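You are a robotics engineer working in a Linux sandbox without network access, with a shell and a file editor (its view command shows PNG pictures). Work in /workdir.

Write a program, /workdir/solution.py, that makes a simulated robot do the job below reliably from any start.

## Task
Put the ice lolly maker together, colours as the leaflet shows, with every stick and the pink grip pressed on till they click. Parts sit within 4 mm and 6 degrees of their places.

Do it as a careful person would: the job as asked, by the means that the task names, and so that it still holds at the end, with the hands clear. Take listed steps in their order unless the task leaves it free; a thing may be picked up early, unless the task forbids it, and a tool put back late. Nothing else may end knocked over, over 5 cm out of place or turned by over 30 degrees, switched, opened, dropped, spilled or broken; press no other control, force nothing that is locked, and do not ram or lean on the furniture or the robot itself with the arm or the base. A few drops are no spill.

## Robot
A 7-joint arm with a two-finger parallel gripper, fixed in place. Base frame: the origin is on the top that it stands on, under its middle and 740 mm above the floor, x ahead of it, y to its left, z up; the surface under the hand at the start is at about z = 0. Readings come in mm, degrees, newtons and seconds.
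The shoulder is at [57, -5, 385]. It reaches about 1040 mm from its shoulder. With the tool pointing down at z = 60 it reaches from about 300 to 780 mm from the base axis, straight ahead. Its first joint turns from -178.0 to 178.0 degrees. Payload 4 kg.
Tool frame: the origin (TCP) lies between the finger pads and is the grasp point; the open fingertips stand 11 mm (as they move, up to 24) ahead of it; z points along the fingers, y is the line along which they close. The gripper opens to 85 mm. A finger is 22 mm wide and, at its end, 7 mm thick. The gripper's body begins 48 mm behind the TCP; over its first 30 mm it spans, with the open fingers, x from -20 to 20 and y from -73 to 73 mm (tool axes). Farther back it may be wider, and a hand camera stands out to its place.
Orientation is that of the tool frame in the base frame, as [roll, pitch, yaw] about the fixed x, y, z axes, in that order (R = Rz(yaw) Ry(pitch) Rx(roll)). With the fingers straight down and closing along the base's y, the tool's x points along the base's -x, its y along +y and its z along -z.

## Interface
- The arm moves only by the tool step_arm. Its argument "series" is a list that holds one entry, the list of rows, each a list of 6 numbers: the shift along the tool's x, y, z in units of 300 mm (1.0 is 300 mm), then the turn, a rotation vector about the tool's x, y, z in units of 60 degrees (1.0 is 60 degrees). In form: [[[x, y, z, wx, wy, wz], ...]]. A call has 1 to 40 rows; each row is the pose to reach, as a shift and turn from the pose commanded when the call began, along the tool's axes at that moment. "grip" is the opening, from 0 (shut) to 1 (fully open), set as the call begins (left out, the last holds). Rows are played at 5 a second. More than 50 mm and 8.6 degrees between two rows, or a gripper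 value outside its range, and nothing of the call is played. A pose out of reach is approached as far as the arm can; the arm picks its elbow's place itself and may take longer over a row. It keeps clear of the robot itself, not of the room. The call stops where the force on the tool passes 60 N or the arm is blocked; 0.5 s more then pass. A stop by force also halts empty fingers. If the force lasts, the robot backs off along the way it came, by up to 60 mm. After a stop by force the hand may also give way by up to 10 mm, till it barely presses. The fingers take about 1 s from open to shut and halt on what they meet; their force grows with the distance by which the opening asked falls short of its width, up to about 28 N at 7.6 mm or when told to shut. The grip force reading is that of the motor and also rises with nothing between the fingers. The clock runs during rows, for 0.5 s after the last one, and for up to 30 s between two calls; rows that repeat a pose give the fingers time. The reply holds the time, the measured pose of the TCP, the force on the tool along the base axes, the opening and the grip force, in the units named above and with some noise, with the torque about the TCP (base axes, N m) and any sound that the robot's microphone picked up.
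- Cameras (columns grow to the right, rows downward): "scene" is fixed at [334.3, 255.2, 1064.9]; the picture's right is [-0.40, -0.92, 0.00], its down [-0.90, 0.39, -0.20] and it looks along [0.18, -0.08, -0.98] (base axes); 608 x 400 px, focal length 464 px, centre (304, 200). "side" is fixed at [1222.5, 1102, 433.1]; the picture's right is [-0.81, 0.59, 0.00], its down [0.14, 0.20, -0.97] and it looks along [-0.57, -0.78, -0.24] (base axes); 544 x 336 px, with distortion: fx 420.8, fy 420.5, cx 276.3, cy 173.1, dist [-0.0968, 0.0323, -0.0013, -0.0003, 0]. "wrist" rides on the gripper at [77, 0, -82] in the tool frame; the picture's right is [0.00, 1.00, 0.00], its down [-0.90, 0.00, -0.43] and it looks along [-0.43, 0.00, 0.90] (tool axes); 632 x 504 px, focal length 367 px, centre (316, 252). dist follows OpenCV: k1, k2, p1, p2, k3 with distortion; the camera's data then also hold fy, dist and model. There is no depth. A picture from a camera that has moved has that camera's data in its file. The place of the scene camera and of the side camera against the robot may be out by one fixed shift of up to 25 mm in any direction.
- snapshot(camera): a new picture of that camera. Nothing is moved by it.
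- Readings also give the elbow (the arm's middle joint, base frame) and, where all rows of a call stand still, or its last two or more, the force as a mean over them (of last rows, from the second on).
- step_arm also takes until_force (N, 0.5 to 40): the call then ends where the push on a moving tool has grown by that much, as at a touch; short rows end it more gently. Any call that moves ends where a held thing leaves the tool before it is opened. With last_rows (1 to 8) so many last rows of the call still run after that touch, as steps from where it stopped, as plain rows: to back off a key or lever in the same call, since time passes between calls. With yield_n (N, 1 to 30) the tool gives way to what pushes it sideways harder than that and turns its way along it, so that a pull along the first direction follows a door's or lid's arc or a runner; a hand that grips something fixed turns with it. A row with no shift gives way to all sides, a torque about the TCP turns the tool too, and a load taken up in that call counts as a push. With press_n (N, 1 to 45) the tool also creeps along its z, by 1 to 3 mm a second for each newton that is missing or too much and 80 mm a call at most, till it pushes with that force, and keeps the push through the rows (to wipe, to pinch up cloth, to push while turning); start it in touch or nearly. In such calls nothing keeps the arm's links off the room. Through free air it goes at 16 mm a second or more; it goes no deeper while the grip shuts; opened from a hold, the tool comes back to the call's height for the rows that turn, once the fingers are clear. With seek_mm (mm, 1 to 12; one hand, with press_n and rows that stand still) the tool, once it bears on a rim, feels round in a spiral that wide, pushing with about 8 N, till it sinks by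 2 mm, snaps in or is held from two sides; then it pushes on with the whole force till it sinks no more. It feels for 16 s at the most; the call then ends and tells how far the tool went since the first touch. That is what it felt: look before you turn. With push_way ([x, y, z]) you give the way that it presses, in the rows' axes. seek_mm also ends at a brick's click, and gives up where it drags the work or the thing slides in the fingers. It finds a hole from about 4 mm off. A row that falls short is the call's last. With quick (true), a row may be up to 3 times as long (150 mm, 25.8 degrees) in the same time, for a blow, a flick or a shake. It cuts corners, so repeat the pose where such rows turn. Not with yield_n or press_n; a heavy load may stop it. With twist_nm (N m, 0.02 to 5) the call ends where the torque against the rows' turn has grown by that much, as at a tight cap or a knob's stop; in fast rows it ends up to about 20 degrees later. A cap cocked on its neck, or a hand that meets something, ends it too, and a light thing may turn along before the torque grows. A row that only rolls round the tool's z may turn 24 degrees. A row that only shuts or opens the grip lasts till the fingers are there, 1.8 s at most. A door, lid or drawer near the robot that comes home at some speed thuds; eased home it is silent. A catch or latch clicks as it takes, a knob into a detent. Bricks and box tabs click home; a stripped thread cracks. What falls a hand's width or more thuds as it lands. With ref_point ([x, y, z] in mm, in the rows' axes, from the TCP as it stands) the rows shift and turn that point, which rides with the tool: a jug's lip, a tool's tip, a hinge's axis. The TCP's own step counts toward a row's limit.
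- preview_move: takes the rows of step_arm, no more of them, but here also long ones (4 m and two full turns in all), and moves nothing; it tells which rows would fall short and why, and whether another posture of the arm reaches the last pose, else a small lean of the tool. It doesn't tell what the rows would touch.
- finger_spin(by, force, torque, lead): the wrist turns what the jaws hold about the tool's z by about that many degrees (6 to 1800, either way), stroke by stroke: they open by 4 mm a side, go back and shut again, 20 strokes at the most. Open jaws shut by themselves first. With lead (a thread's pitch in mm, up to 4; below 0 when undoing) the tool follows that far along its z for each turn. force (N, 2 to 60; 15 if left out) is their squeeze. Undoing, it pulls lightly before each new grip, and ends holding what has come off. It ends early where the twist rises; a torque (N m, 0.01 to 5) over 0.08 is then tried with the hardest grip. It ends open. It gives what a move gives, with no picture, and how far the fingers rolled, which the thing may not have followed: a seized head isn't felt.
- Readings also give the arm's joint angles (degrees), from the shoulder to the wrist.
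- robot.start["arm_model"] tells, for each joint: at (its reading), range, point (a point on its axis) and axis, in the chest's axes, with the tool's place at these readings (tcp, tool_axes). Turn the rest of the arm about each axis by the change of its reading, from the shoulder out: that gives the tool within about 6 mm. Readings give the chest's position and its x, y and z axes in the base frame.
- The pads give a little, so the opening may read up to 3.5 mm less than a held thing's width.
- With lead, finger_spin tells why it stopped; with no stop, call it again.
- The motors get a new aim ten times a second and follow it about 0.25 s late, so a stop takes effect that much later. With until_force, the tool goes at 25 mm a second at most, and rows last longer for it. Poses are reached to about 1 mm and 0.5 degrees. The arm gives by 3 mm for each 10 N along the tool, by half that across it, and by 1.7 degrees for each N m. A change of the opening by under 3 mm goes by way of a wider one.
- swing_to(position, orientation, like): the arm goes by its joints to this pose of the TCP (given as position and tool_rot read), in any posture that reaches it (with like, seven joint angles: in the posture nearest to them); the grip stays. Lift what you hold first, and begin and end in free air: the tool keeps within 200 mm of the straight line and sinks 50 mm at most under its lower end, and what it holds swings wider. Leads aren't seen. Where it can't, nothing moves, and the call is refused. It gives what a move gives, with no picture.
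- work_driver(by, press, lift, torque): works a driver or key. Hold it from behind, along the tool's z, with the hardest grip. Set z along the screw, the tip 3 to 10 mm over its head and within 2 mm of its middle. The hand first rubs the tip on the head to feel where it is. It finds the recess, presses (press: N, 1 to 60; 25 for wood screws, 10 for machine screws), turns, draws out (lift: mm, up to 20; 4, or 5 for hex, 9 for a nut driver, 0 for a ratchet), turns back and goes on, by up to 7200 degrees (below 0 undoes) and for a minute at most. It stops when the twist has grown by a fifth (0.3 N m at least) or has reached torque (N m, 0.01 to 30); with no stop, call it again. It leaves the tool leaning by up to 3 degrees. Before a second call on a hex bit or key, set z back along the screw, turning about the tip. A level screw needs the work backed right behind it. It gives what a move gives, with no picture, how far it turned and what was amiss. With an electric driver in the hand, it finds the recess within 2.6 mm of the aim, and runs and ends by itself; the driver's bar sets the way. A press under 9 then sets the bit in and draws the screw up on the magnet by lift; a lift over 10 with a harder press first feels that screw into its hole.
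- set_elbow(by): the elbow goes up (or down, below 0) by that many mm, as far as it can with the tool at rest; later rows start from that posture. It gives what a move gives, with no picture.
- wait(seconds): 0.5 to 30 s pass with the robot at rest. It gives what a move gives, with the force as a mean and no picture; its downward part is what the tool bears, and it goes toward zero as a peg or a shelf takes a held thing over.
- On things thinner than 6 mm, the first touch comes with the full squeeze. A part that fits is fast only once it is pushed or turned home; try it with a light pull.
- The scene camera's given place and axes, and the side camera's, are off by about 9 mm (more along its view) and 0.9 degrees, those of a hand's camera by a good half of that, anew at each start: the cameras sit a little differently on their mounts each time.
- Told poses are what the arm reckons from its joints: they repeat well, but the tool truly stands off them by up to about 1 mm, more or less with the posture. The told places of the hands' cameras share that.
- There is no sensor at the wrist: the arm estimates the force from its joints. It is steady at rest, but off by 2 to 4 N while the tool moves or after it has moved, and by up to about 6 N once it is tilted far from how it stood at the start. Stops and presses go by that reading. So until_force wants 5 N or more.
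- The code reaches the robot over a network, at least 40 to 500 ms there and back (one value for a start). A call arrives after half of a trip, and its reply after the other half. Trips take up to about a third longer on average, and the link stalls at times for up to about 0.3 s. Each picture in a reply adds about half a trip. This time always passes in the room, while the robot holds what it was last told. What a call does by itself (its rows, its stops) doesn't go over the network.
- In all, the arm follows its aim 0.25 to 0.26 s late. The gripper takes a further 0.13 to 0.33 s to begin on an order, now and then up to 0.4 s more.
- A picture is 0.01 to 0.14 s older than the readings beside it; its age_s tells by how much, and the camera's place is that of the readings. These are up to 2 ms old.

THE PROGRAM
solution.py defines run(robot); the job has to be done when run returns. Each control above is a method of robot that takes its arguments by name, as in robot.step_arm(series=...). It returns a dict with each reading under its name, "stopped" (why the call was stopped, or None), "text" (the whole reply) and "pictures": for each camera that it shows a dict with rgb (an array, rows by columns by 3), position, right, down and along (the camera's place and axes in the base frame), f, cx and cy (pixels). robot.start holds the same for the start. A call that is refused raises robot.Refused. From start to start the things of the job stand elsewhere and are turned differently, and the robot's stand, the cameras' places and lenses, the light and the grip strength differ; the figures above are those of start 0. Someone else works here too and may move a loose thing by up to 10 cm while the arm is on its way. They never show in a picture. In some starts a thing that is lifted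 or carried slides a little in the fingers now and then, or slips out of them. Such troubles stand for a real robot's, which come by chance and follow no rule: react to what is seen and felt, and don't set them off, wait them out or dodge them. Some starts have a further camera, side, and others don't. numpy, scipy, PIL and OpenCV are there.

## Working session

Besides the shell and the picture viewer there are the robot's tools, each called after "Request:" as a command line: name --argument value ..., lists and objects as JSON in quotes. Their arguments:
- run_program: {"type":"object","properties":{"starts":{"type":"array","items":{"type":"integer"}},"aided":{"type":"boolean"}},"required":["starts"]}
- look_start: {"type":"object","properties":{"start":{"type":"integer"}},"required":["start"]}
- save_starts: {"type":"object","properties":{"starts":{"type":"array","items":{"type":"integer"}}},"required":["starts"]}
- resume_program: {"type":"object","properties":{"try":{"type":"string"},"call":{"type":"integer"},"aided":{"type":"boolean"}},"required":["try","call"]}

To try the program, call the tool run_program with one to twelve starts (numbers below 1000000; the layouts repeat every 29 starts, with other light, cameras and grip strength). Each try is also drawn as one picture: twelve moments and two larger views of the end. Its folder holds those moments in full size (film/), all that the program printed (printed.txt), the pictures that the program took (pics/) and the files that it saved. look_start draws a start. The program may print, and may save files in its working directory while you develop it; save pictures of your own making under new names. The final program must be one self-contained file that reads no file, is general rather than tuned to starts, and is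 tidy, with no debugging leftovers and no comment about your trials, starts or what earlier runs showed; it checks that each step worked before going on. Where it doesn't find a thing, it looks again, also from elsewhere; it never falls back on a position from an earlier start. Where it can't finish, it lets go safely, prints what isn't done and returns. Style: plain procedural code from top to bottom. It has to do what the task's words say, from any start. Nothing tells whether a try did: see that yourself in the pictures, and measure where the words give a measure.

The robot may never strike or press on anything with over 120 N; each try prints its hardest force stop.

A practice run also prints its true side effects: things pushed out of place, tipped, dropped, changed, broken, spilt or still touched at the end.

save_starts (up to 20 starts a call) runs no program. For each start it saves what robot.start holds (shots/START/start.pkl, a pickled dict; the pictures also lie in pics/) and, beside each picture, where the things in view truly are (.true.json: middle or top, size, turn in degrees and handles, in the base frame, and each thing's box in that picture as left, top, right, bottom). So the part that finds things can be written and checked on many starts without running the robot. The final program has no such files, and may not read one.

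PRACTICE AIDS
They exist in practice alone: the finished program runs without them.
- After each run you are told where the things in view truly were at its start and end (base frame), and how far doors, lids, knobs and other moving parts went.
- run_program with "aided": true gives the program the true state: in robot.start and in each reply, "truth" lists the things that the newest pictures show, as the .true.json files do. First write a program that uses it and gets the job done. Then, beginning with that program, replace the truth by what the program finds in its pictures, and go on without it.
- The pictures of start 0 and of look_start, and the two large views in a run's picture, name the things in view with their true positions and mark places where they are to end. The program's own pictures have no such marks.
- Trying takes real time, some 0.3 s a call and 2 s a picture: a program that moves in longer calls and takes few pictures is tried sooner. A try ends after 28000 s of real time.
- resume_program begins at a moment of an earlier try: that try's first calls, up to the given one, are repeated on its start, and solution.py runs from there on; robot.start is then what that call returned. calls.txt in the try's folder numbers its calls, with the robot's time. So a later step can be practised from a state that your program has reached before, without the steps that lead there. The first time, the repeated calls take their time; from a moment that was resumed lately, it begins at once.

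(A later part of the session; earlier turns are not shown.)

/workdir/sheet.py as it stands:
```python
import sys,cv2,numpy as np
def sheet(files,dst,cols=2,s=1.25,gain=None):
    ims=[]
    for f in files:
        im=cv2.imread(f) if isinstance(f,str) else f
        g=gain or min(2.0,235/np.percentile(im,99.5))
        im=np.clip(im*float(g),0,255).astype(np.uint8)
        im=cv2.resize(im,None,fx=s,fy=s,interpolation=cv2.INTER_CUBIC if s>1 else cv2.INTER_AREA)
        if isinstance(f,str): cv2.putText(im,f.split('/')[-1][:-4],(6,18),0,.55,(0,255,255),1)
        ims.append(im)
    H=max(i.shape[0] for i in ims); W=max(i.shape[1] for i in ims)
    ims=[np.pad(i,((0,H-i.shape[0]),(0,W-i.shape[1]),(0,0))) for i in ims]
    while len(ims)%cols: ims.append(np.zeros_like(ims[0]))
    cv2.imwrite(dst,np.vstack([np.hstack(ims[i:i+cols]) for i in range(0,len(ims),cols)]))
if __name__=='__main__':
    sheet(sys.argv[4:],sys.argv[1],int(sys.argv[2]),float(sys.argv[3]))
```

Request:
run_program --starts '[0,1]'

```text
start 0: the program ran to its end; ended at 37 s after 13 calls; force stops 0; side effects: none; picture: runs/007_start0/film.png
truly, at the start (base frame, mm): pale blue deck plate middle [779.0, 348.0, 33.0], turned -45.0 degrees; red lolly mould middle [502.0, -10.0, 60.0], turned -121.0 degrees; orange lolly mould middle [636.0, 325.0, 60.0], turned -45.0 degrees; yellow lolly mould middle [704.0, 166.0, 60.0], turned -45.0 degrees; green lolly mould middle [693.0, 269.0, 60.0], turned -45.0 degrees; blue lolly mould middle [750.0, 212.0, 60.0], turned -45.0 degrees; purple lolly mould middle [623.0, 132.0, 60.0], turned -77.0 degrees; red lolly stick middle [556.0, 48.0, 36.0], turned 74.0 degrees; orange lolly stick middle [460.0, -64.0, 74.0], turned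 -135.0 degrees; yellow lolly stick middle [361.0, 35.0, 74.0], turned -135.0 degrees; green lolly stick middle [369.0, -176.0, 36.0], turned -133.0 degrees; blue lolly stick middle [301.0, -25.0, 74.0], turned -135.0 degrees; purple lolly stick middle [410.0, -14.0, 74.0], turned -135.0 degrees; pink carrying grip middle [307.0, -205.0, 48.0], turned 179.0 degrees; walnut drying board middle [527.0, 117.0, 40.0], turned -135.0 degrees; white lolly stand middle [488.0, 155.0, 82.0], turned -135.0 degrees
truly, at the end (base frame, mm): pale blue deck plate middle [779.0, 348.0, 33.0], turned -45.0 degrees; red lolly mould middle [502.0, -10.0, 60.0], turned -121.0 degrees; orange lolly mould middle [636.0, 325.0, 60.0], turned -45.0 degrees; yellow lolly mould middle [704.0, 166.0, 60.0], turned -45.0 degrees; green lolly mould middle [693.0, 269.0, 60.0], turned -45.0 degrees; blue lolly mould middle [750.0, 212.0, 60.0], turned -45.0 degrees; purple lolly mould middle [623.0, 132.0, 60.0], turned -77.0 degrees; red lolly stick middle [556.0, 48.0, 36.0], turned 74.0 degrees; orange lolly stick middle [460.0, -64.0, 74.0], turned -135.0 degrees; yellow lolly stick middle [361.0, 35.0, 74.0], turned -135.0 degrees; green lolly stick middle [369.0, -176.0, 36.0], turned -133.0 degrees; blue lolly stick middle [301.0, -25.0, 74.0], turned -135.0 degrees; purple lolly stick middle [410.0, -14.0, 74.0], turned -135.0 degrees; pink carrying grip middle [307.0, -205.0, 48.0], turned 179.0 degrees; white lolly stand middle [488.0, 155.0, 82.0], turned -135.0 degrees; walnut drying board middle [527.0, 117.0, 40.0], turned -135.0 degrees
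mount_error [ 0.32  0.6   1.41  0.08 -0.05  0.17] board [ 5.2612e+02  1.1698e+02  5.7000e-01 -2.0000e-02  2.0000e-02 -1.3505e+02]
stand [ 0.07  0.    0.21 -0.    0.    0.04]
leaflet [-62.2 296.8  -0.    0.    0.   -4. ] gains [1.009 0.98  1.01 ]
cal 0.17474345862865448 real 28.3 cpu 3.9
t 36.6

start 1: the program ran to its end; ended at 33 s after 13 calls; force stops 0; side effects: none; picture: runs/007_start1/film.png
truly, at the start (base frame, mm): pale blue deck plate middle [314.0, -785.0, 33.0], turned 43.0 degrees; red lolly mould middle [280.0, -590.0, 60.0], turned -135.0 degrees; orange lolly mould middle [121.0, -661.0, 60.0], turned 67.0 degrees; yellow lolly mould middle [166.0, -704.0, 60.0], turned -135.0 degrees; green lolly mould middle [269.0, -693.0, 60.0], turned -135.0 degrees; blue lolly mould middle [212.0, -749.0, 60.0], turned -135.0 degrees; purple lolly mould middle [223.0, -647.0, 60.0], turned -135.0 degrees; red lolly stick middle [-74.0, -350.0, 74.0], turned 135.0 degrees; orange lolly stick middle [-22.0, -553.0, 36.0], turned 55.0 degrees; yellow lolly stick middle [91.0, -334.0, 36.0], turned -124.0 degrees; green lolly stick middle [-73.0, -212.0, 36.0], turned 162.0 degrees; blue lolly stick middle [73.0, -604.0, 36.0], turned 84.0 degrees; purple lolly stick middle [7.0, -507.0, 34.0], turned 120.0 degrees; pink carrying grip middle [-179.0, -308.0, 48.0], turned -83.0 degrees; lolly leaflet middle [-67.0, -764.0, 133.0], turned 126.0 degrees; walnut drying board middle [117.0, -527.0, 40.0], turned 135.0 degrees
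truly, at the end (base frame, mm): pale blue deck plate middle [314.0, -785.0, 33.0], turned 43.0 degrees; red lolly mould middle [280.0, -590.0, 60.0], turned -135.0 degrees; orange lolly mould middle [121.0, -661.0, 60.0], turned 67.0 degrees; yellow lolly mould middle [166.0, -704.0, 60.0], turned -135.0 degrees; green lolly mould middle [269.0, -693.0, 60.0], turned -135.0 degrees; blue lolly mould middle [212.0, -749.0, 60.0], turned -135.0 degrees; purple lolly mould middle [223.0, -647.0, 60.0], turned -135.0 degrees; red lolly stick middle [-74.0, -350.0, 74.0], turned 135.0 degrees; orange lolly stick middle [-22.0, -553.0, 36.0], turned 55.0 degrees; yellow lolly stick middle [91.0, -334.0, 36.0], turned -124.0 degrees; green lolly stick middle [-73.0, -212.0, 36.0], turned 162.0 degrees; blue lolly stick middle [73.0, -604.0, 36.0], turned 84.0 degrees; purple lolly stick middle [7.0, -507.0, 34.0], turned 120.0 degrees; pink carrying grip middle [-179.0, -308.0, 48.0], turned -83.0 degrees; white lolly stand middle [156.0, -488.0, 82.0], turned 135.0 degrees; walnut drying board middle [117.0, -527.0, 40.0], turned 135.0 degrees
mount_error [ 0.41  5.72 -2.4   0.07 -0.17 -0.12] board [ 1.1693e+02 -5.2746e+02 -2.0000e-01  0.0000e+00 -1.0000e-02  1.3504e+02]
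stand [-0.07  0.05  0.18  0.01  0.03  0.12]
leaflet [-42.1 298.6  -0.    0.   -0.   -9. ] gains [0.996 0.987 1.017]
cal 0.2484076350228861 real 26.0 cpu 4.0
t 33.1
```

```bash
cd /workdir && ls runs/007_start1 runs/007_start1/pics && cat runs/007_start1/calls.txt && python sheet.py v/s1.png 3 0.8 runs/007_start1/pics/*wrist.png
```

```text
runs/007_start1:
calls.txt
film
film.png
pics
printed.txt
solution.py
survey.pkl

runs/007_start1/pics:
000_scene.json
000_scene.png
000_side.json
000_side.png
000_wrist.json
000_wrist.png
002_wrist.json
002_wrist.png
005_wrist.json
005_wrist.png
008_wrist.json
008_wrist.png
010_wrist.json
010_wrist.png
013_wrist.json
013_wrist.png
016_wrist.json
016_wrist.png
1 3.9 s swing_to
2 4.0 s snapshot
3 9.1 s swing_to
4 9.2 s snapshot
5 17.3 s swing_to
6 17.4 s snapshot
7 19.6 s swing_to
8 19.8 s snapshot
9 22.7 s swing_to
10 22.8 s snapshot
11 31.3 s swing_to
12 31.4 s snapshot
13 33.1 s wait
```

View /workdir/v/s1.png

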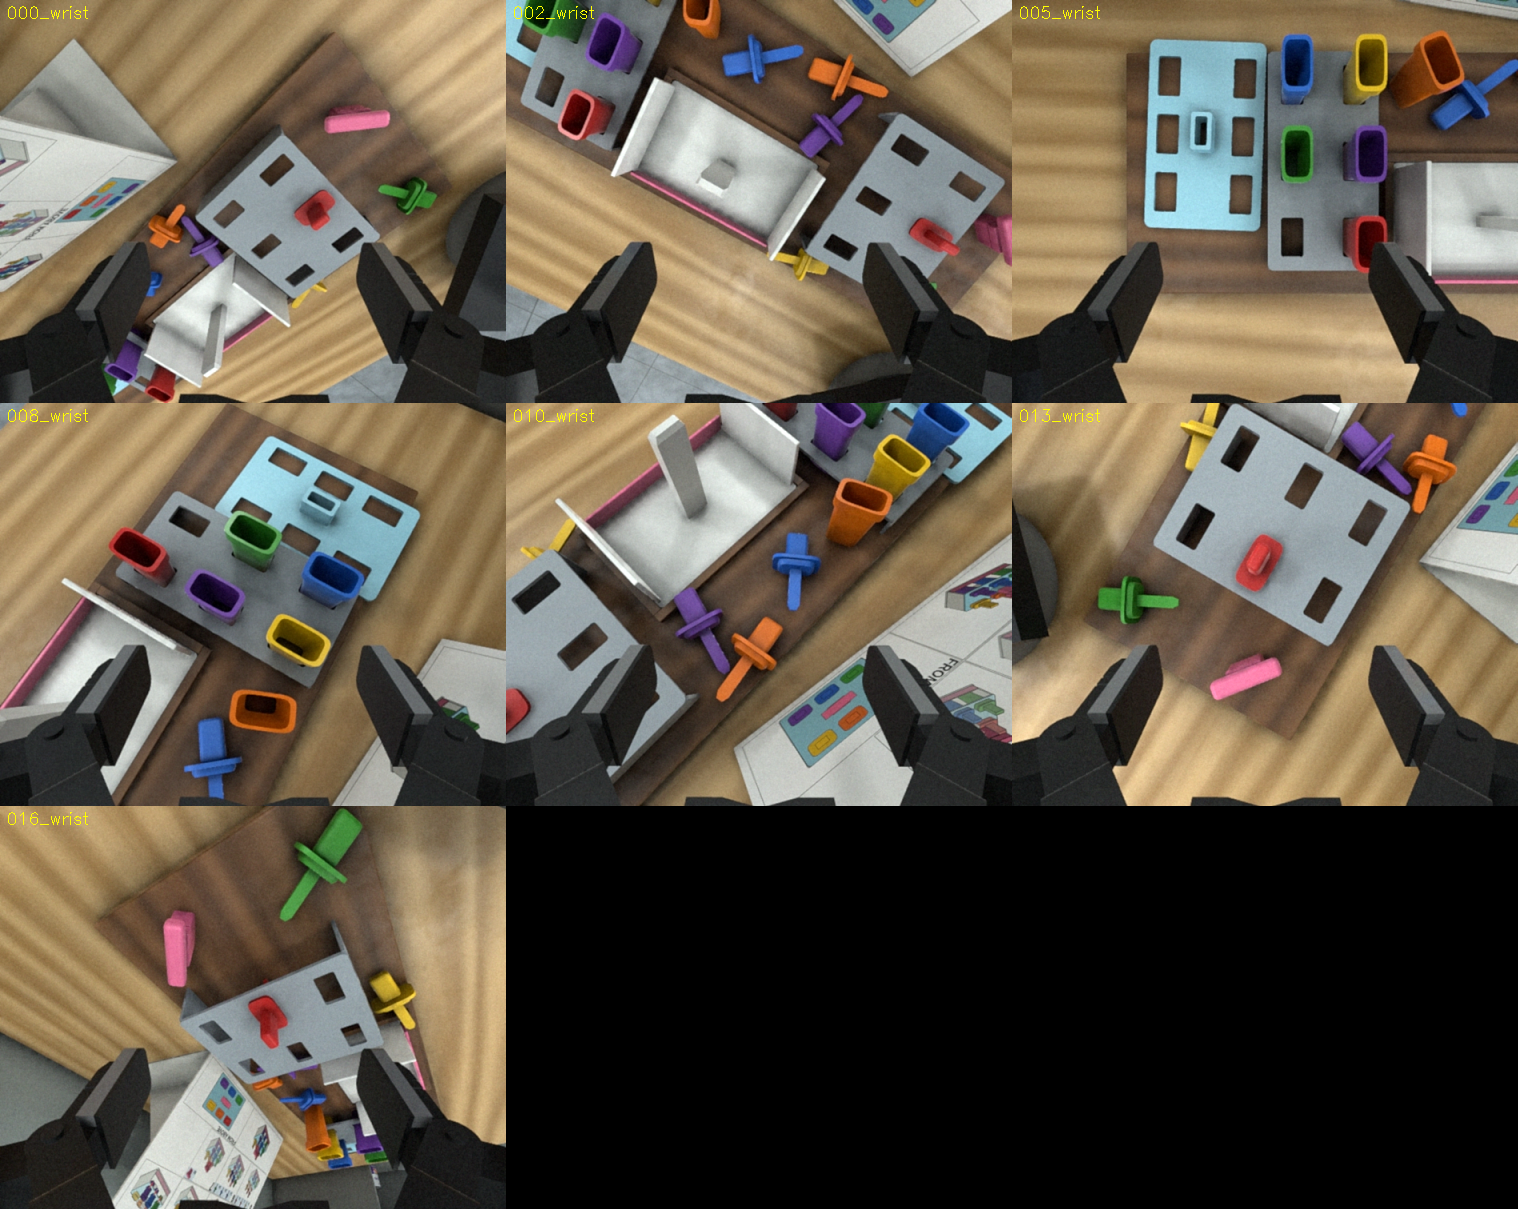

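Request:
run_program --starts '[2,3,4,5,6,7,8,9,10,11,12,13]'

```text
start 2: the program ran to its end; ended at 35 s after 13 calls; force stops 0; side effects: none; picture: runs/008_start2/film.png
truly, at the start (base frame, mm): pale blue deck plate middle [779.0, 348.0, 33.0], turned -45.0 degrees; red lolly mould middle [590.0, 279.0, 60.0], turned -45.0 degrees; orange lolly mould middle [636.0, 325.0, 60.0], turned -45.0 degrees; yellow lolly mould middle [704.0, 166.0, 60.0], turned -45.0 degrees; green lolly mould middle [611.0, 35.0, 60.0], turned -146.0 degrees; blue lolly mould middle [644.0, 124.0, 60.0], turned 85.0 degrees; purple lolly mould middle [647.0, 223.0, 60.0], turned -45.0 degrees; red lolly stick middle [578.0, 87.0, 36.0], turned 21.0 degrees; orange lolly stick middle [460.0, -64.0, 74.0], turned -135.0 degrees; yellow lolly stick middle [361.0, 35.0, 74.0], turned -135.0 degrees; green lolly stick middle [313.0, -154.0, 36.0], turned 139.0 degrees; blue lolly stick middle [222.0, -107.0, 36.0], turned -15.0 degrees; purple lolly stick middle [362.0, -180.0, 36.0], turned -179.0 degrees; pink carrying grip middle [267.0, 10.0, 48.0], turned -142.0 degrees; white lolly stand middle [488.0, 155.0, 82.0], turned -135.0 degrees; walnut drying board middle [527.0, 117.0, 40.0], turned -135.0 degrees
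truly, at the end (base frame, mm): pale blue deck plate middle [779.0, 348.0, 33.0], turned -45.0 degrees; red lolly mould middle [590.0, 279.0, 60.0], turned -45.0 degrees; orange lolly mould middle [636.0, 325.0, 60.0], turned -45.0 degrees; yellow lolly mould middle [704.0, 166.0, 60.0], turned -45.0 degrees; green lolly mould middle [611.0, 35.0, 60.0], turned -146.0 degrees; blue lolly mould middle [644.0, 124.0, 60.0], turned 85.0 degrees; purple lolly mould middle [647.0, 223.0, 60.0], turned -45.0 degrees; red lolly stick middle [578.0, 87.0, 36.0], turned 21.0 degrees; orange lolly stick middle [460.0, -64.0, 74.0], turned -135.0 degrees; yellow lolly stick middle [361.0, 35.0, 74.0], turned -135.0 degrees; green lolly stick middle [313.0, -154.0, 36.0], turned 139.0 degrees; blue lolly stick middle [222.0, -107.0, 36.0], turned -15.0 degrees; purple lolly stick middle [362.0, -180.0, 36.0], turned -179.0 degrees; pink carrying grip middle [267.0, 10.0, 48.0], turned -142.0 degrees; white lolly stand middle [488.0, 155.0, 82.0], turned -135.0 degrees; walnut drying board middle [527.0, 117.0, 40.0], turned -135.0 degrees
mount_error [ 3.01 -1.67 10.45  0.17  0.1   0.11] board [ 5.2640e+02  1.1653e+02  1.7000e-01  0.0000e+00  0.0000e+00 -1.3495e+02]
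stand [-0.05  0.15  0.28  0.    0.03  0.01]
leaflet [ -6.2 292.8   0.   -0.   -0.    5. ] gains [1.058 0.987 0.961]
cal 0.2071933150291443 real 38.7 cpu 4.2
t 34.7

start 3: the program ran to its end; ended at 34 s after 13 calls; force stops 0; side effects: none; picture: runs/008_start3/film.png
truly, at the start (base frame, mm): pale blue deck plate middle [779.0, 418.0, 33.0], turned -45.0 degrees; red lolly mould middle [531.0, 46.0, 60.0], turned 157.0 degrees; orange lolly mould middle [636.0, 396.0, 60.0], turned -45.0 degrees; yellow lolly mould middle [564.0, 402.0, 60.0], turned 37.0 degrees; green lolly mould middle [693.0, 339.0, 60.0], turned -45.0 degrees; blue lolly mould middle [750.0, 283.0, 60.0], turned -45.0 degrees; purple lolly mould middle [664.0, 196.0, 60.0], turned -168.0 degrees; red lolly stick middle [217.0, 16.0, 36.0], turned 70.0 degrees; orange lolly stick middle [302.0, -171.0, 38.0], turned -46.0 degrees; yellow lolly stick middle [568.0, 113.0, 36.0], turned -83.0 degrees; green lolly stick middle [303.0, 130.0, 36.0], turned 136.0 degrees; blue lolly stick middle [276.0, -40.0, 36.0], turned 115.0 degrees; purple lolly stick middle [410.0, 56.0, 74.0], turned -135.0 degrees; pink carrying grip middle [333.0, -90.0, 48.0], turned 52.0 degrees; lolly leaflet middle [770.0, -3.0, 133.0], turned -137.0 degrees; walnut drying board middle [527.0, 187.0, 40.0], turned -135.0 degrees
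truly, at the end (base frame, mm): pale blue deck plate middle [779.0, 418.0, 33.0], turned -45.0 degrees; red lolly mould middle [531.0, 46.0, 60.0], turned 157.0 degrees; orange lolly mould middle [636.0, 396.0, 60.0], turned -45.0 degrees; yellow lolly mould middle [564.0, 402.0, 60.0], turned 37.0 degrees; green lolly mould middle [693.0, 339.0, 60.0], turned -45.0 degrees; blue lolly mould middle [750.0, 283.0, 60.0], turned -45.0 degrees; purple lolly mould middle [664.0, 196.0, 60.0], turned -168.0 degrees; red lolly stick middle [217.0, 16.0, 36.0], turned 70.0 degrees; orange lolly stick middle [302.0, -171.0, 38.0], turned -46.0 degrees; yellow lolly stick middle [568.0, 113.0, 36.0], turned -83.0 degrees; green lolly stick middle [303.0, 130.0, 36.0], turned 136.0 degrees; blue lolly stick middle [276.0, -40.0, 36.0], turned 115.0 degrees; purple lolly stick middle [410.0, 56.0, 74.0], turned -135.0 degrees; pink carrying grip middle [333.0, -90.0, 48.0], turned 52.0 degrees; white lolly stand middle [488.0, 226.0, 82.0], turned -135.0 degrees; walnut drying board middle [527.0, 187.0, 40.0], turned -135.0 degrees
mount_error [ 0.84 -3.14  4.16 -0.15  0.18  0.17] board [ 5.2787e+02  1.8736e+02  3.4000e-01  2.0000e-02  0.0000e+00 -1.3501e+02]
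stand [-0.02 -0.    0.13 -0.01  0.02 -0.  ]
leaflet [-62. 310.   0.  -0.   0.  -2.] gains [0.997 0.99  1.013]
cal 0.17102055251598358 real 36.1 cpu 4.2
t 33.8

start 4: the program ran to its end; ended at 38 s after 13 calls; force stops 0; side effects: none; picture: runs/008_start4/film.png
truly, at the start (base frame, mm): pale blue deck plate middle [779.0, 348.0, 33.0], turned -45.0 degrees; red lolly mould middle [590.0, 279.0, 60.0], turned -45.0 degrees; orange lolly mould middle [636.0, 325.0, 60.0], turned -45.0 degrees; yellow lolly mould middle [704.0, 166.0, 60.0], turned -45.0 degrees; green lolly mould middle [639.0, 136.0, 60.0], turned 116.0 degrees; blue lolly mould middle [750.0, 212.0, 60.0], turned -45.0 degrees; purple lolly mould middle [647.0, 223.0, 60.0], turned -45.0 degrees; red lolly stick middle [202.0, -57.0, 36.0], turned -25.0 degrees; orange lolly stick middle [523.0, -26.0, 36.0], turned 118.0 degrees; yellow lolly stick middle [365.0, -233.0, 38.0], turned 43.0 degrees; green lolly stick middle [544.0, 51.0, 36.0], turned 104.0 degrees; blue lolly stick middle [296.0, -187.0, 36.0], turned -19.0 degrees; purple lolly stick middle [619.0, 76.0, 36.0], turned -160.0 degrees; pink carrying grip middle [322.0, 73.0, 48.0], turned 21.0 degrees; lolly leaflet middle [731.0, -80.0, 133.0], turned -139.0 degrees; white lolly stand middle [488.0, 155.0, 82.0], turned -135.0 degrees
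truly, at the end (base frame, mm): pale blue deck plate middle [779.0, 348.0, 33.0], turned -45.0 degrees; red lolly mould middle [590.0, 279.0, 60.0], turned -45.0 degrees; orange lolly mould middle [636.0, 325.0, 60.0], turned -45.0 degrees; yellow lolly mould middle [704.0, 166.0, 60.0], turned -45.0 degrees; green lolly mould middle [639.0, 136.0, 60.0], turned 116.0 degrees; blue lolly mould middle [750.0, 212.0, 60.0], turned -45.0 degrees; purple lolly mould middle [647.0, 223.0, 60.0], turned -45.0 degrees; red lolly stick middle [202.0, -57.0, 36.0], turned -25.0 degrees; orange lolly stick middle [523.0, -26.0, 36.0], turned 118.0 degrees; yellow lolly stick middle [365.0, -233.0, 38.0], turned 43.0 degrees; green lolly stick middle [544.0, 51.0, 36.0], turned 104.0 degrees; blue lolly stick middle [296.0, -187.0, 36.0], turned -19.0 degrees; purple lolly stick middle [619.0, 76.0, 36.0], turned -160.0 degrees; pink carrying grip middle [322.0, 73.0, 48.0], turned 21.0 degrees; walnut drying board middle [527.0, 117.0, 40.0], turned -135.0 degrees; white lolly stand middle [488.0, 155.0, 82.0], turned -135.0 degrees
mount_error [-2.26 -2.82 16.25 -0.21  0.23  0.37] board [ 5.2686e+02  1.1650e+02  9.2000e-01  2.0000e-02 -2.0000e-02 -1.3502e+02]
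stand [ 0.02 -0.04  0.21  0.01  0.03  0.02]
leaflet [ -6.  279.7   0.    0.    0.   -3. ] gains [1.042 0.971 0.991]
cal 0.18173863738775253 real 32.6 cpu 4.2
t 37.4

start 5: the program ran to its end; ended at 33 s after 13 calls; force stops 0; side effects: none; picture: runs/008_start5/film.png
truly, at the start (base frame, mm): pale blue deck plate middle [709.0, 277.0, 33.0], turned -45.0 degrees; red lolly mould middle [520.0, 208.0, 60.0], turned -45.0 degrees; orange lolly mould middle [467.0, -23.0, 60.0], turned -58.0 degrees; yellow lolly mould middle [548.0, 313.0, 60.0], turned 35.0 degrees; green lolly mould middle [622.0, 198.0, 60.0], turned -45.0 degrees; blue lolly mould middle [611.0, 35.0, 60.0], turned -61.0 degrees; purple lolly mould middle [535.0, 62.0, 60.0], turned -149.0 degrees; red lolly stick middle [225.0, -278.0, 36.0], turned 147.0 degrees; orange lolly stick middle [389.0, -134.0, 74.0], turned -135.0 degrees; yellow lolly stick middle [230.0, -207.0, 36.0], turned -41.0 degrees; green lolly stick middle [170.0, -131.0, 36.0], turned 122.0 degrees; blue lolly stick middle [230.0, -96.0, 74.0], turned -135.0 degrees; purple lolly stick middle [339.0, -85.0, 74.0], turned -135.0 degrees; pink carrying grip middle [300.0, -257.0, 48.0], turned 125.0 degrees; lolly leaflet middle [620.0, -204.0, 133.0], turned -128.0 degrees; walnut drying board middle [456.0, 46.0, 40.0], turned -135.0 degrees
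truly, at the end (base frame, mm): pale blue deck plate middle [709.0, 277.0, 33.0], turned -45.0 degrees; red lolly mould middle [520.0, 208.0, 60.0], turned -45.0 degrees; orange lolly mould middle [467.0, -23.0, 60.0], turned -58.0 degrees; yellow lolly mould middle [548.0, 313.0, 60.0], turned 35.0 degrees; green lolly mould middle [622.0, 198.0, 60.0], turned -45.0 degrees; blue lolly mould middle [611.0, 35.0, 60.0], turned -61.0 degrees; purple lolly mould middle [535.0, 62.0, 60.0], turned -149.0 degrees; red lolly stick middle [225.0, -278.0, 36.0], turned 147.0 degrees; orange lolly stick middle [389.0, -134.0, 74.0], turned -135.0 degrees; yellow lolly stick middle [230.0, -207.0, 36.0], turned -41.0 degrees; green lolly stick middle [170.0, -131.0, 36.0], turned 122.0 degrees; blue lolly stick middle [230.0, -96.0, 74.0], turned -135.0 degrees; purple lolly stick middle [339.0, -85.0, 74.0], turned -135.0 degrees; pink carrying grip middle [300.0, -257.0, 48.0], turned 125.0 degrees; white lolly stand middle [417.0, 85.0, 82.0], turned -135.0 degrees; walnut drying board middle [456.0, 46.0, 40.0], turned -135.0 degrees
mount_error [ 6.09  0.76 -1.23 -0.7  -0.66 -0.17] board [ 4.5600e+02  4.4500e+01  1.9000e-01 -2.0000e-02 -2.0000e-02 -1.3506e+02]
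stand [-0.07 -0.04  0.2   0.    0.03  0.07]
leaflet [ 61.8 291.8   0.   -0.    0.    6. ] gains [0.96  0.992 1.051]
cal 0.17645186185836792 real 34.1 cpu 4.2
t 32.8

start 6: the program ran to its end; ended at 38 s after 13 calls; force stops 0; side effects: none; picture: runs/008_start6/film.png
truly, at the start (base frame, mm): pale blue deck plate middle [779.0, 348.0, 33.0], turned -45.0 degrees; red lolly mould middle [590.0, 279.0, 60.0], turned -45.0 degrees; orange lolly mould middle [636.0, 325.0, 60.0], turned -45.0 degrees; yellow lolly mould middle [704.0, 166.0, 60.0], turned -45.0 degrees; green lolly mould middle [693.0, 269.0, 60.0], turned -45.0 degrees; blue lolly mould middle [750.0, 212.0, 60.0], turned -45.0 degrees; purple lolly mould middle [643.0, 78.0, 60.0], turned -32.0 degrees; red lolly stick middle [267.0, -146.0, 36.0], turned -113.0 degrees; orange lolly stick middle [265.0, 33.0, 36.0], turned -52.0 degrees; yellow lolly stick middle [548.0, 43.0, 36.0], turned 89.0 degrees; green lolly stick middle [399.0, -124.0, 74.0], turned -135.0 degrees; blue lolly stick middle [328.0, -210.0, 36.0], turned 147.0 degrees; purple lolly stick middle [410.0, -14.0, 74.0], turned -135.0 degrees; pink carrying grip middle [247.0, -52.0, 48.0], turned -58.0 degrees; walnut drying board middle [527.0, 117.0, 40.0], turned -135.0 degrees; lolly leaflet middle [810.0, -19.0, 133.0], turned -134.0 degrees
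truly, at the end (base frame, mm): pale blue deck plate middle [779.0, 348.0, 33.0], turned -45.0 degrees; red lolly mould middle [590.0, 279.0, 60.0], turned -45.0 degrees; orange lolly mould middle [636.0, 325.0, 60.0], turned -45.0 degrees; yellow lolly mould middle [704.0, 166.0, 60.0], turned -45.0 degrees; green lolly mould middle [693.0, 269.0, 60.0], turned -45.0 degrees; blue lolly mould middle [750.0, 212.0, 60.0], turned -45.0 degrees; purple lolly mould middle [643.0, 78.0, 60.0], turned -32.0 degrees; red lolly stick middle [267.0, -146.0, 36.0], turned -113.0 degrees; orange lolly stick middle [265.0, 33.0, 36.0], turned -52.0 degrees; yellow lolly stick middle [548.0, 43.0, 36.0], turned 89.0 degrees; green lolly stick middle [399.0, -124.0, 74.0], turned -135.0 degrees; blue lolly stick middle [328.0, -210.0, 36.0], turned 147.0 degrees; purple lolly stick middle [410.0, -14.0, 74.0], turned -135.0 degrees; pink carrying grip middle [247.0, -52.0, 48.0], turned -58.0 degrees; walnut drying board middle [527.0, 117.0, 40.0], turned -135.0 degrees; white lolly stand middle [488.0, 155.0, 82.0], turned -135.0 degrees
mount_error [-0.78 -4.08 -2.05  0.16 -0.18  0.17] board [ 5.2722e+02  1.1561e+02  1.0000e+00 -2.0000e-02 -3.0000e-02 -1.3494e+02]
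stand [-0.14 -0.03  0.19  0.    0.04  0.14]
leaflet [-106.  295.   -0.   -0.    0.   -0.] gains [0.981 0.985 1.036]
cal 0.2126360908150673 real 38.1 cpu 4.3
t 38.0

start 7: the program ran to its end; ended at 43 s after 15 calls; force stops 0; side effects: none; picture: runs/008_start7/film.png
truly, at the start (base frame, mm): pale blue deck plate middle [744.0, 312.0, 33.0], turned -45.0 degrees; red lolly mould middle [650.0, 70.0, 60.0], turned 81.0 degrees; orange lolly mould middle [523.0, 286.0, 60.0], turned 28.0 degrees; yellow lolly mould middle [668.0, 131.0, 60.0], turned -45.0 degrees; green lolly mould middle [658.0, 233.0, 60.0], turned -45.0 degrees; blue lolly mould middle [544.0, 58.0, 60.0], turned 34.0 degrees; purple lolly mould middle [612.0, 187.0, 60.0], turned -45.0 degrees; red lolly stick middle [315.0, -110.0, 74.0], turned -135.0 degrees; orange lolly stick middle [329.0, -222.0, 36.0], turned -120.0 degrees; yellow lolly stick middle [325.0, 0.0, 74.0], turned -135.0 degrees; green lolly stick middle [190.0, -106.0, 36.0], turned -123.0 degrees; blue lolly stick middle [265.0, -60.0, 74.0], turned -135.0 degrees; purple lolly stick middle [518.0, -23.0, 36.0], turned 100.0 degrees; pink carrying grip middle [220.0, -166.0, 48.0], turned 54.0 degrees; white lolly stand middle [453.0, 120.0, 82.0], turned -135.0 degrees; walnut drying board middle [491.0, 81.0, 40.0], turned -135.0 degrees
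truly, at the end (base frame, mm): pale blue deck plate middle [744.0, 312.0, 33.0], turned -45.0 degrees; red lolly mould middle [650.0, 70.0, 60.0], turned 81.0 degrees; orange lolly mould middle [523.0, 286.0, 60.0], turned 28.0 degrees; yellow lolly mould middle [668.0, 131.0, 60.0], turned -45.0 degrees; green lolly mould middle [658.0, 233.0, 60.0], turned -45.0 degrees; blue lolly mould middle [544.0, 58.0, 60.0], turned 34.0 degrees; purple lolly mould middle [612.0, 187.0, 60.0], turned -45.0 degrees; red lolly stick middle [315.0, -110.0, 74.0], turned -135.0 degrees; orange lolly stick middle [329.0, -222.0, 36.0], turned -120.0 degrees; yellow lolly stick middle [325.0, 0.0, 74.0], turned -135.0 degrees; green lolly stick middle [190.0, -106.0, 36.0], turned -123.0 degrees; blue lolly stick middle [265.0, -60.0, 74.0], turned -135.0 degrees; purple lolly stick middle [518.0, -23.0, 36.0], turned 100.0 degrees; pink carrying grip middle [220.0, -166.0, 48.0], turned 54.0 degrees
mount_error [-1.98  2.36  8.38  0.21 -0.33 -0.18] board [ 4.9181e+02  8.2000e+01 -4.0000e-01  2.0000e-02 -0.0000e+00 -1.3495e+02]
stand [ 0.02 -0.1   0.09  0.   -0.    0.17]
leaflet [ 50.  277.5   0.    0.   -0.    0. ] gains [1.027 0.992 0.982]
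cal 0.17711994796991348 real 37.8 cpu 4.0
t 42.6

start 8: the program ran to its end; ended at 32 s after 13 calls; force stops 0; side effects: none; picture: runs/008_start8/film.png
truly, at the start (base frame, mm): pale blue deck plate middle [218.0, 214.0, 33.0], turned 45.0 degrees; red lolly mould middle [286.0, 25.0, 60.0], turned 45.0 degrees; orange lolly mould middle [240.0, 71.0, 60.0], turned 45.0 degrees; yellow lolly mould middle [400.0, 138.0, 60.0], turned 45.0 degrees; green lolly mould middle [297.0, 127.0, 60.0], turned 45.0 degrees; blue lolly mould middle [354.0, 184.0, 60.0], turned 45.0 degrees; purple lolly mould middle [343.0, 81.0, 60.0], turned 45.0 degrees; red lolly stick middle [640.0, -216.0, 74.0], turned -45.0 degrees; orange lolly stick middle [518.0, 58.0, 36.0], turned 48.0 degrees; yellow lolly stick middle [664.0, -322.0, 36.0], turned -9.0 degrees; green lolly stick middle [563.0, -69.0, 34.0], turned -51.0 degrees; blue lolly stick middle [607.0, 34.0, 28.0], turned 118.0 degrees; purple lolly stick middle [421.0, 76.0, 36.0], turned 61.0 degrees; pink carrying grip middle [785.0, -235.0, 48.0], turned 9.0 degrees; lolly leaflet middle [639.0, 182.0, 133.0], turned -53.0 degrees; walnut drying board middle [449.0, -39.0, 40.0], turned -45.0 degrees
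truly, at the end (base frame, mm): pale blue deck plate middle [218.0, 214.0, 33.0], turned 45.0 degrees; red lolly mould middle [286.0, 25.0, 60.0], turned 45.0 degrees; orange lolly mould middle [240.0, 71.0, 60.0], turned 45.0 degrees; yellow lolly mould middle [400.0, 138.0, 60.0], turned 45.0 degrees; green lolly mould middle [297.0, 127.0, 60.0], turned 45.0 degrees; blue lolly mould middle [354.0, 184.0, 60.0], turned 45.0 degrees; purple lolly mould middle [343.0, 81.0, 60.0], turned 45.0 degrees; red lolly stick middle [640.0, -216.0, 74.0], turned -45.0 degrees; orange lolly stick middle [518.0, 58.0, 36.0], turned 48.0 degrees; yellow lolly stick middle [664.0, -322.0, 36.0], turned -9.0 degrees; green lolly stick middle [563.0, -69.0, 34.0], turned -51.0 degrees; blue lolly stick middle [607.0, 34.0, 28.0], turned 118.0 degrees; purple lolly stick middle [421.0, 76.0, 36.0], turned 61.0 degrees; pink carrying grip middle [785.0, -235.0, 48.0], turned 9.0 degrees; white lolly stand middle [410.0, -78.0, 82.0], turned -45.0 degrees; walnut drying board middle [449.0, -39.0, 40.0], turned -45.0 degrees
mount_error [ 4.73  3.86  6.37  0.27 -0.29 -0.34] board [ 4.5022e+02 -3.8430e+01  9.1000e-01 -1.0000e-02 -2.0000e-02 -4.5130e+01]
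stand [-0.14 -0.07 -0.03 -0.01  0.03 -0.05]
leaflet [-18. 289.   0.  -0.  -0.  -6.] gains [1.038 0.971 0.993]
cal 0.35395876318216324 real 35.3 cpu 4.1
t 32.3

start 9: the program ran to its end; ended at 38 s after 13 calls; force stops 0; side effects: none; picture: runs/008_start9/film.png
truly, at the start (base frame, mm): pale blue deck plate middle [779.0, 348.0, 33.0], turned -45.0 degrees; red lolly mould middle [590.0, 279.0, 60.0], turned -45.0 degrees; orange lolly mould middle [636.0, 325.0, 60.0], turned -45.0 degrees; yellow lolly mould middle [686.0, 124.0, 60.0], turned 148.0 degrees; green lolly mould middle [693.0, 269.0, 60.0], turned -45.0 degrees; blue lolly mould middle [750.0, 212.0, 60.0], turned -45.0 degrees; purple lolly mould middle [511.0, 1.0, 60.0], turned 23.0 degrees; red lolly stick middle [230.0, -56.0, 36.0], turned -100.0 degrees; orange lolly stick middle [558.0, 64.0, 36.0], turned -61.0 degrees; yellow lolly stick middle [640.0, 95.0, 36.0], turned -171.0 degrees; green lolly stick middle [330.0, -155.0, 36.0], turned -14.0 degrees; blue lolly stick middle [258.0, -132.0, 36.0], turned 52.0 degrees; purple lolly stick middle [410.0, -14.0, 74.0], turned -135.0 degrees; pink carrying grip middle [303.0, -219.0, 48.0], turned 124.0 degrees; white lolly stand middle [488.0, 155.0, 82.0], turned -135.0 degrees; walnut drying board middle [527.0, 117.0, 40.0], turned -135.0 degrees
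truly, at the end (base frame, mm): pale blue deck plate middle [779.0, 348.0, 33.0], turned -45.0 degrees; red lolly mould middle [590.0, 279.0, 60.0], turned -45.0 degrees; orange lolly mould middle [636.0, 325.0, 60.0], turned -45.0 degrees; yellow lolly mould middle [686.0, 124.0, 60.0], turned 148.0 degrees; green lolly mould middle [693.0, 269.0, 60.0], turned -45.0 degrees; blue lolly mould middle [750.0, 212.0, 60.0], turned -45.0 degrees; purple lolly mould middle [511.0, 1.0, 60.0], turned 23.0 degrees; red lolly stick middle [230.0, -56.0, 36.0], turned -100.0 degrees; orange lolly stick middle [558.0, 64.0, 36.0], turned -61.0 degrees; yellow lolly stick middle [640.0, 95.0, 36.0], turned -171.0 degrees; green lolly stick middle [330.0, -155.0, 36.0], turned -14.0 degrees; blue lolly stick middle [258.0, -132.0, 36.0], turned 52.0 degrees; purple lolly stick middle [410.0, -14.0, 74.0], turned -135.0 degrees; pink carrying grip middle [303.0, -219.0, 48.0], turned 124.0 degrees; white lolly stand middle [488.0, 155.0, 82.0], turned -135.0 degrees; walnut drying board middle [527.0, 117.0, 40.0], turned -135.0 degrees
mount_error [-5.08 -0.5  -8.11 -0.26 -0.33  0.54] board [ 5.2794e+02  1.1638e+02  1.0000e-01 -1.0000e-02 -1.0000e-02 -1.3501e+02]
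stand [ 0.07  0.1   0.27 -0.01 -0.01 -0.05]
leaflet [ 25.6 294.6   0.    0.    0.    5. ] gains [0.988 0.985 1.027]
cal 0.3241642117500305 real 40.7 cpu 4.2
t 38.4

start 10: the program ran to its end; ended at 45 s after 13 calls; force stops 0; side effects: none; picture: runs/008_start10/film.png
truly, at the start (base frame, mm): pale blue deck plate middle [103.0, 305.0, 33.0], turned 90.0 degrees; red lolly mould middle [458.0, 350.0, 60.0], turned -121.0 degrees; orange lolly mould middle [389.0, 347.0, 60.0], turned -25.0 degrees; yellow lolly mould middle [285.0, 380.0, 60.0], turned 90.0 degrees; green lolly mould middle [220.0, 300.0, 60.0], turned 90.0 degrees; blue lolly mould middle [220.0, 380.0, 60.0], turned 90.0 degrees; purple lolly mould middle [535.0, 383.0, 60.0], turned 5.0 degrees; red lolly stick middle [809.0, 230.0, 36.0], turned -5.0 degrees; orange lolly stick middle [620.0, 370.0, 74.0], turned 0.0 degrees; yellow lolly stick middle [620.0, 230.0, 74.0], turned 0.0 degrees; green lolly stick middle [773.0, 402.0, 36.0], turned 10.0 degrees; blue lolly stick middle [705.0, 230.0, 74.0], turned 0.0 degrees; purple lolly stick middle [695.0, 162.0, 36.0], turned -84.0 degrees; pink carrying grip middle [813.0, 318.0, 48.0], turned -74.0 degrees; white lolly stand middle [445.0, 235.0, 82.0], turned 0.0 degrees
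truly, at the end (base frame, mm): pale blue deck plate middle [103.0, 305.0, 33.0], turned 90.0 degrees; red lolly mould middle [458.0, 350.0, 60.0], turned -121.0 degrees; orange lolly mould middle [389.0, 347.0, 60.0], turned -25.0 degrees; yellow lolly mould middle [285.0, 380.0, 60.0], turned 90.0 degrees; green lolly mould middle [220.0, 300.0, 60.0], turned 90.0 degrees; blue lolly mould middle [220.0, 380.0, 60.0], turned 90.0 degrees; purple lolly mould middle [535.0, 383.0, 60.0], turned 5.0 degrees; red lolly stick middle [809.0, 230.0, 36.0], turned -5.0 degrees; orange lolly stick middle [620.0, 370.0, 74.0], turned 0.0 degrees; yellow lolly stick middle [620.0, 230.0, 74.0], turned 0.0 degrees; green lolly stick middle [773.0, 402.0, 36.0], turned 10.0 degrees; blue lolly stick middle [705.0, 230.0, 74.0], turned 0.0 degrees; purple lolly stick middle [695.0, 162.0, 36.0], turned -84.0 degrees; pink carrying grip middle [813.0, 318.0, 48.0], turned -74.0 degrees; white lolly stand middle [445.0, 235.0, 82.0], turned 0.0 degrees; walnut drying board middle [445.0, 290.0, 40.0], turned 0.0 degrees
mount_error [ 1.05 -1.08  5.33 -0.33  0.02  0.04] board [ 4.4486e+02  2.8989e+02  2.8000e-01 -1.0000e-02 -1.0000e-02 -6.0000e-02]
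stand [ 0.    0.17  0.24 -0.    0.01 -0.04]
leaflet [ 38.  312.5   0.    0.   -0.   -3. ] gains [0.985 0.998 1.017]
cal 0.210611954331398 real 44.6 cpu 4.1
t 44.8

start 11: the program ran to its end; ended at 35 s after 13 calls; force stops 0; side effects: none; picture: runs/008_start11/film.png
truly, at the start (base frame, mm): pale blue deck plate middle [779.0, 348.0, 33.0], turned -45.0 degrees; red lolly mould middle [610.0, 95.0, 60.0], turned -12.0 degrees; orange lolly mould middle [651.0, 416.0, 60.0], turned -124.0 degrees; yellow lolly mould middle [704.0, 166.0, 60.0], turned -45.0 degrees; green lolly mould middle [693.0, 269.0, 60.0], turned -45.0 degrees; blue lolly mould middle [750.0, 212.0, 60.0], turned -45.0 degrees; purple lolly mould middle [647.0, 223.0, 60.0], turned -45.0 degrees; red lolly stick middle [350.0, -74.0, 74.0], turned -135.0 degrees; orange lolly stick middle [460.0, -64.0, 74.0], turned -135.0 degrees; yellow lolly stick middle [564.0, 0.0, 37.0], turned 65.0 degrees; green lolly stick middle [240.0, -79.0, 36.0], turned 147.0 degrees; blue lolly stick middle [301.0, -25.0, 74.0], turned -135.0 degrees; purple lolly stick middle [410.0, -14.0, 74.0], turned -135.0 degrees; pink carrying grip middle [303.0, -179.0, 48.0], turned -177.0 degrees; white lolly stand middle [488.0, 155.0, 82.0], turned -135.0 degrees; walnut drying board middle [527.0, 117.0, 40.0], turned -135.0 degrees
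truly, at the end (base frame, mm): pale blue deck plate middle [779.0, 348.0, 33.0], turned -45.0 degrees; red lolly mould middle [610.0, 95.0, 60.0], turned -12.0 degrees; orange lolly mould middle [651.0, 416.0, 60.0], turned -124.0 degrees; yellow lolly mould middle [704.0, 166.0, 60.0], turned -45.0 degrees; green lolly mould middle [693.0, 269.0, 60.0], turned -45.0 degrees; blue lolly mould middle [750.0, 212.0, 60.0], turned -45.0 degrees; purple lolly mould middle [647.0, 223.0, 60.0], turned -45.0 degrees; red lolly stick middle [350.0, -74.0, 74.0], turned -135.0 degrees; orange lolly stick middle [460.0, -64.0, 74.0], turned -135.0 degrees; yellow lolly stick middle [564.0, 0.0, 37.0], turned 65.0 degrees; green lolly stick middle [240.0, -79.0, 36.0], turned 147.0 degrees; blue lolly stick middle [301.0, -25.0, 74.0], turned -135.0 degrees; purple lolly stick middle [410.0, -14.0, 74.0], turned -135.0 degrees; pink carrying grip middle [303.0, -179.0, 48.0], turned -177.0 degrees; white lolly stand middle [488.0, 155.0, 82.0], turned -135.0 degrees; walnut drying board middle [527.0, 117.0, 40.0], turned -135.0 degrees
mount_error [-2.88 -4.53  8.53 -0.05 -0.1  -0.07] board [ 5.2720e+02  1.1665e+02  4.0000e-02 -1.0000e-02 -0.0000e+00 -1.3495e+02]
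stand [0.01 0.03 0.21 0.   0.01 0.04]
leaflet [ 38.  300.7   0.   -0.    0.    7. ] gains [0.948 0.991 1.067]
cal 0.19871950708329678 real 30.4 cpu 3.8
t 34.5

start 12: the program ran to its end; ended at 33 s after 13 calls; force stops 0; side effects: none; picture: runs/008_start12/film.png
truly, at the start (base frame, mm): pale blue deck plate middle [779.0, 348.0, 33.0], turned -45.0 degrees; red lolly mould middle [590.0, 279.0, 60.0], turned -45.0 degrees; orange lolly mould middle [636.0, 325.0, 60.0], turned -45.0 degrees; yellow lolly mould middle [628.0, 119.0, 60.0], turned -101.0 degrees; green lolly mould middle [693.0, 269.0, 60.0], turned -45.0 degrees; blue lolly mould middle [750.0, 212.0, 60.0], turned -45.0 degrees; purple lolly mould middle [647.0, 223.0, 60.0], turned -45.0 degrees; red lolly stick middle [186.0, -116.0, 38.0], turned -45.0 degrees; orange lolly stick middle [574.0, 56.0, 36.0], turned -117.0 degrees; yellow lolly stick middle [539.0, -12.0, 36.0], turned 157.0 degrees; green lolly stick middle [365.0, -201.0, 36.0], turned 93.0 degrees; blue lolly stick middle [222.0, 212.0, 28.0], turned 134.0 degrees; purple lolly stick middle [410.0, -14.0, 74.0], turned -135.0 degrees; pink carrying grip middle [290.0, -112.0, 48.0], turned -21.0 degrees; white lolly stand middle [488.0, 155.0, 82.0], turned -135.0 degrees; walnut drying board middle [527.0, 117.0, 40.0], turned -135.0 degrees
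truly, at the end (base frame, mm): pale blue deck plate middle [779.0, 348.0, 33.0], turned -45.0 degrees; red lolly mould middle [590.0, 279.0, 60.0], turned -45.0 degrees; orange lolly mould middle [636.0, 325.0, 60.0], turned -45.0 degrees; yellow lolly mould middle [628.0, 119.0, 60.0], turned -101.0 degrees; green lolly mould middle [693.0, 269.0, 60.0], turned -45.0 degrees; blue lolly mould middle [750.0, 212.0, 60.0], turned -45.0 degrees; purple lolly mould middle [647.0, 223.0, 60.0], turned -45.0 degrees; red lolly stick middle [186.0, -116.0, 38.0], turned -45.0 degrees; orange lolly stick middle [574.0, 56.0, 36.0], turned -117.0 degrees; yellow lolly stick middle [539.0, -12.0, 36.0], turned 157.0 degrees; green lolly stick middle [365.0, -201.0, 36.0], turned 93.0 degrees; blue lolly stick middle [222.0, 212.0, 28.0], turned 134.0 degrees; purple lolly stick middle [410.0, -14.0, 74.0], turned -135.0 degrees; pink carrying grip middle [290.0, -112.0, 48.0], turned -21.0 degrees; white lolly stand middle [488.0, 155.0, 82.0], turned -135.0 degrees; walnut drying board middle [527.0, 117.0, 40.0], turned -135.0 degrees
mount_error [-0.81  1.59  0.36 -0.48 -0.39 -0.13] board [ 5.2691e+02  1.1676e+02  3.1000e-01 -3.0000e-02  0.0000e+00 -1.3498e+02]
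stand [-0.    0.05  0.24 -0.    0.02 -0.02]
leaflet [-58.4 294.3   0.    0.   -0.    6. ] gains [0.996 0.99  1.013]
cal 0.14438918232917786 real 34.2 cpu 4.1
t 33.0

start 13: the program ran to its end; ended at 32 s after 13 calls; force stops 0; side effects: none; picture: runs/008_start13/film.png
truly, at the start (base frame, mm): pale blue deck plate middle [318.0, 160.0, 33.0], turned 44.0 degrees; red lolly mould middle [357.0, -46.0, 60.0], turned 45.0 degrees; orange lolly mould middle [235.0, 10.0, 60.0], turned -84.0 degrees; yellow lolly mould middle [470.0, 67.0, 60.0], turned 45.0 degrees; green lolly mould middle [517.0, 32.0, 60.0], turned 162.0 degrees; blue lolly mould middle [612.0, -32.0, 60.0], turned -160.0 degrees; purple lolly mould middle [414.0, 11.0, 60.0], turned 45.0 degrees; red lolly stick middle [858.0, -298.0, 36.0], turned -69.0 degrees; orange lolly stick middle [608.0, -118.0, 36.0], turned 95.0 degrees; yellow lolly stick middle [601.0, -276.0, 74.0], turned -45.0 degrees; green lolly stick middle [689.0, -384.0, 69.0], turned 30.0 degrees; blue lolly stick middle [542.0, -301.0, 34.0], turned -180.0 degrees; purple lolly stick middle [651.0, -226.0, 74.0], turned -45.0 degrees; pink carrying grip middle [786.0, -374.0, 48.0], turned -53.0 degrees; lolly leaflet middle [699.0, 99.0, 133.0], turned -47.0 degrees
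truly, at the end (base frame, mm): pale blue deck plate middle [318.0, 160.0, 33.0], turned 44.0 degrees; red lolly mould middle [357.0, -46.0, 60.0], turned 45.0 degrees; orange lolly mould middle [235.0, 10.0, 60.0], turned -84.0 degrees; yellow lolly mould middle [470.0, 67.0, 60.0], turned 45.0 degrees; green lolly mould middle [517.0, 32.0, 60.0], turned 162.0 degrees; blue lolly mould middle [612.0, -32.0, 60.0], turned -160.0 degrees; purple lolly mould middle [414.0, 11.0, 60.0], turned 45.0 degrees; red lolly stick middle [858.0, -298.0, 36.0], turned -69.0 degrees; orange lolly stick middle [608.0, -118.0, 36.0], turned 95.0 degrees; yellow lolly stick middle [601.0, -276.0, 74.0], turned -45.0 degrees; green lolly stick middle [689.0, -384.0, 69.0], turned 30.0 degrees; blue lolly stick middle [542.0, -301.0, 34.0], turned -180.0 degrees; purple lolly stick middle [651.0, -226.0, 74.0], turned -45.0 degrees; pink carrying grip middle [786.0, -374.0, 48.0], turned -53.0 degrees; white lolly stand middle [481.0, -148.0, 82.0], turned -45.0 degrees; walnut drying board middle [520.0, -110.0, 40.0], turned -45.0 degrees
mount_error [-7.49 -1.85  9.8   0.33  0.33 -0.91] board [ 5.1829e+02 -1.0920e+02 -1.5200e+00  1.0000e-02  4.0000e-02 -4.4860e+01]
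stand [0.11 0.27 0.22 0.01 0.02 0.05]
leaflet [-18. 275.   0.   0.   0.  -2.] gains [1.011 0.986 1.004]
cal 0.2035364992916584 real 27.7 cpu 4.0
t 31.6
```

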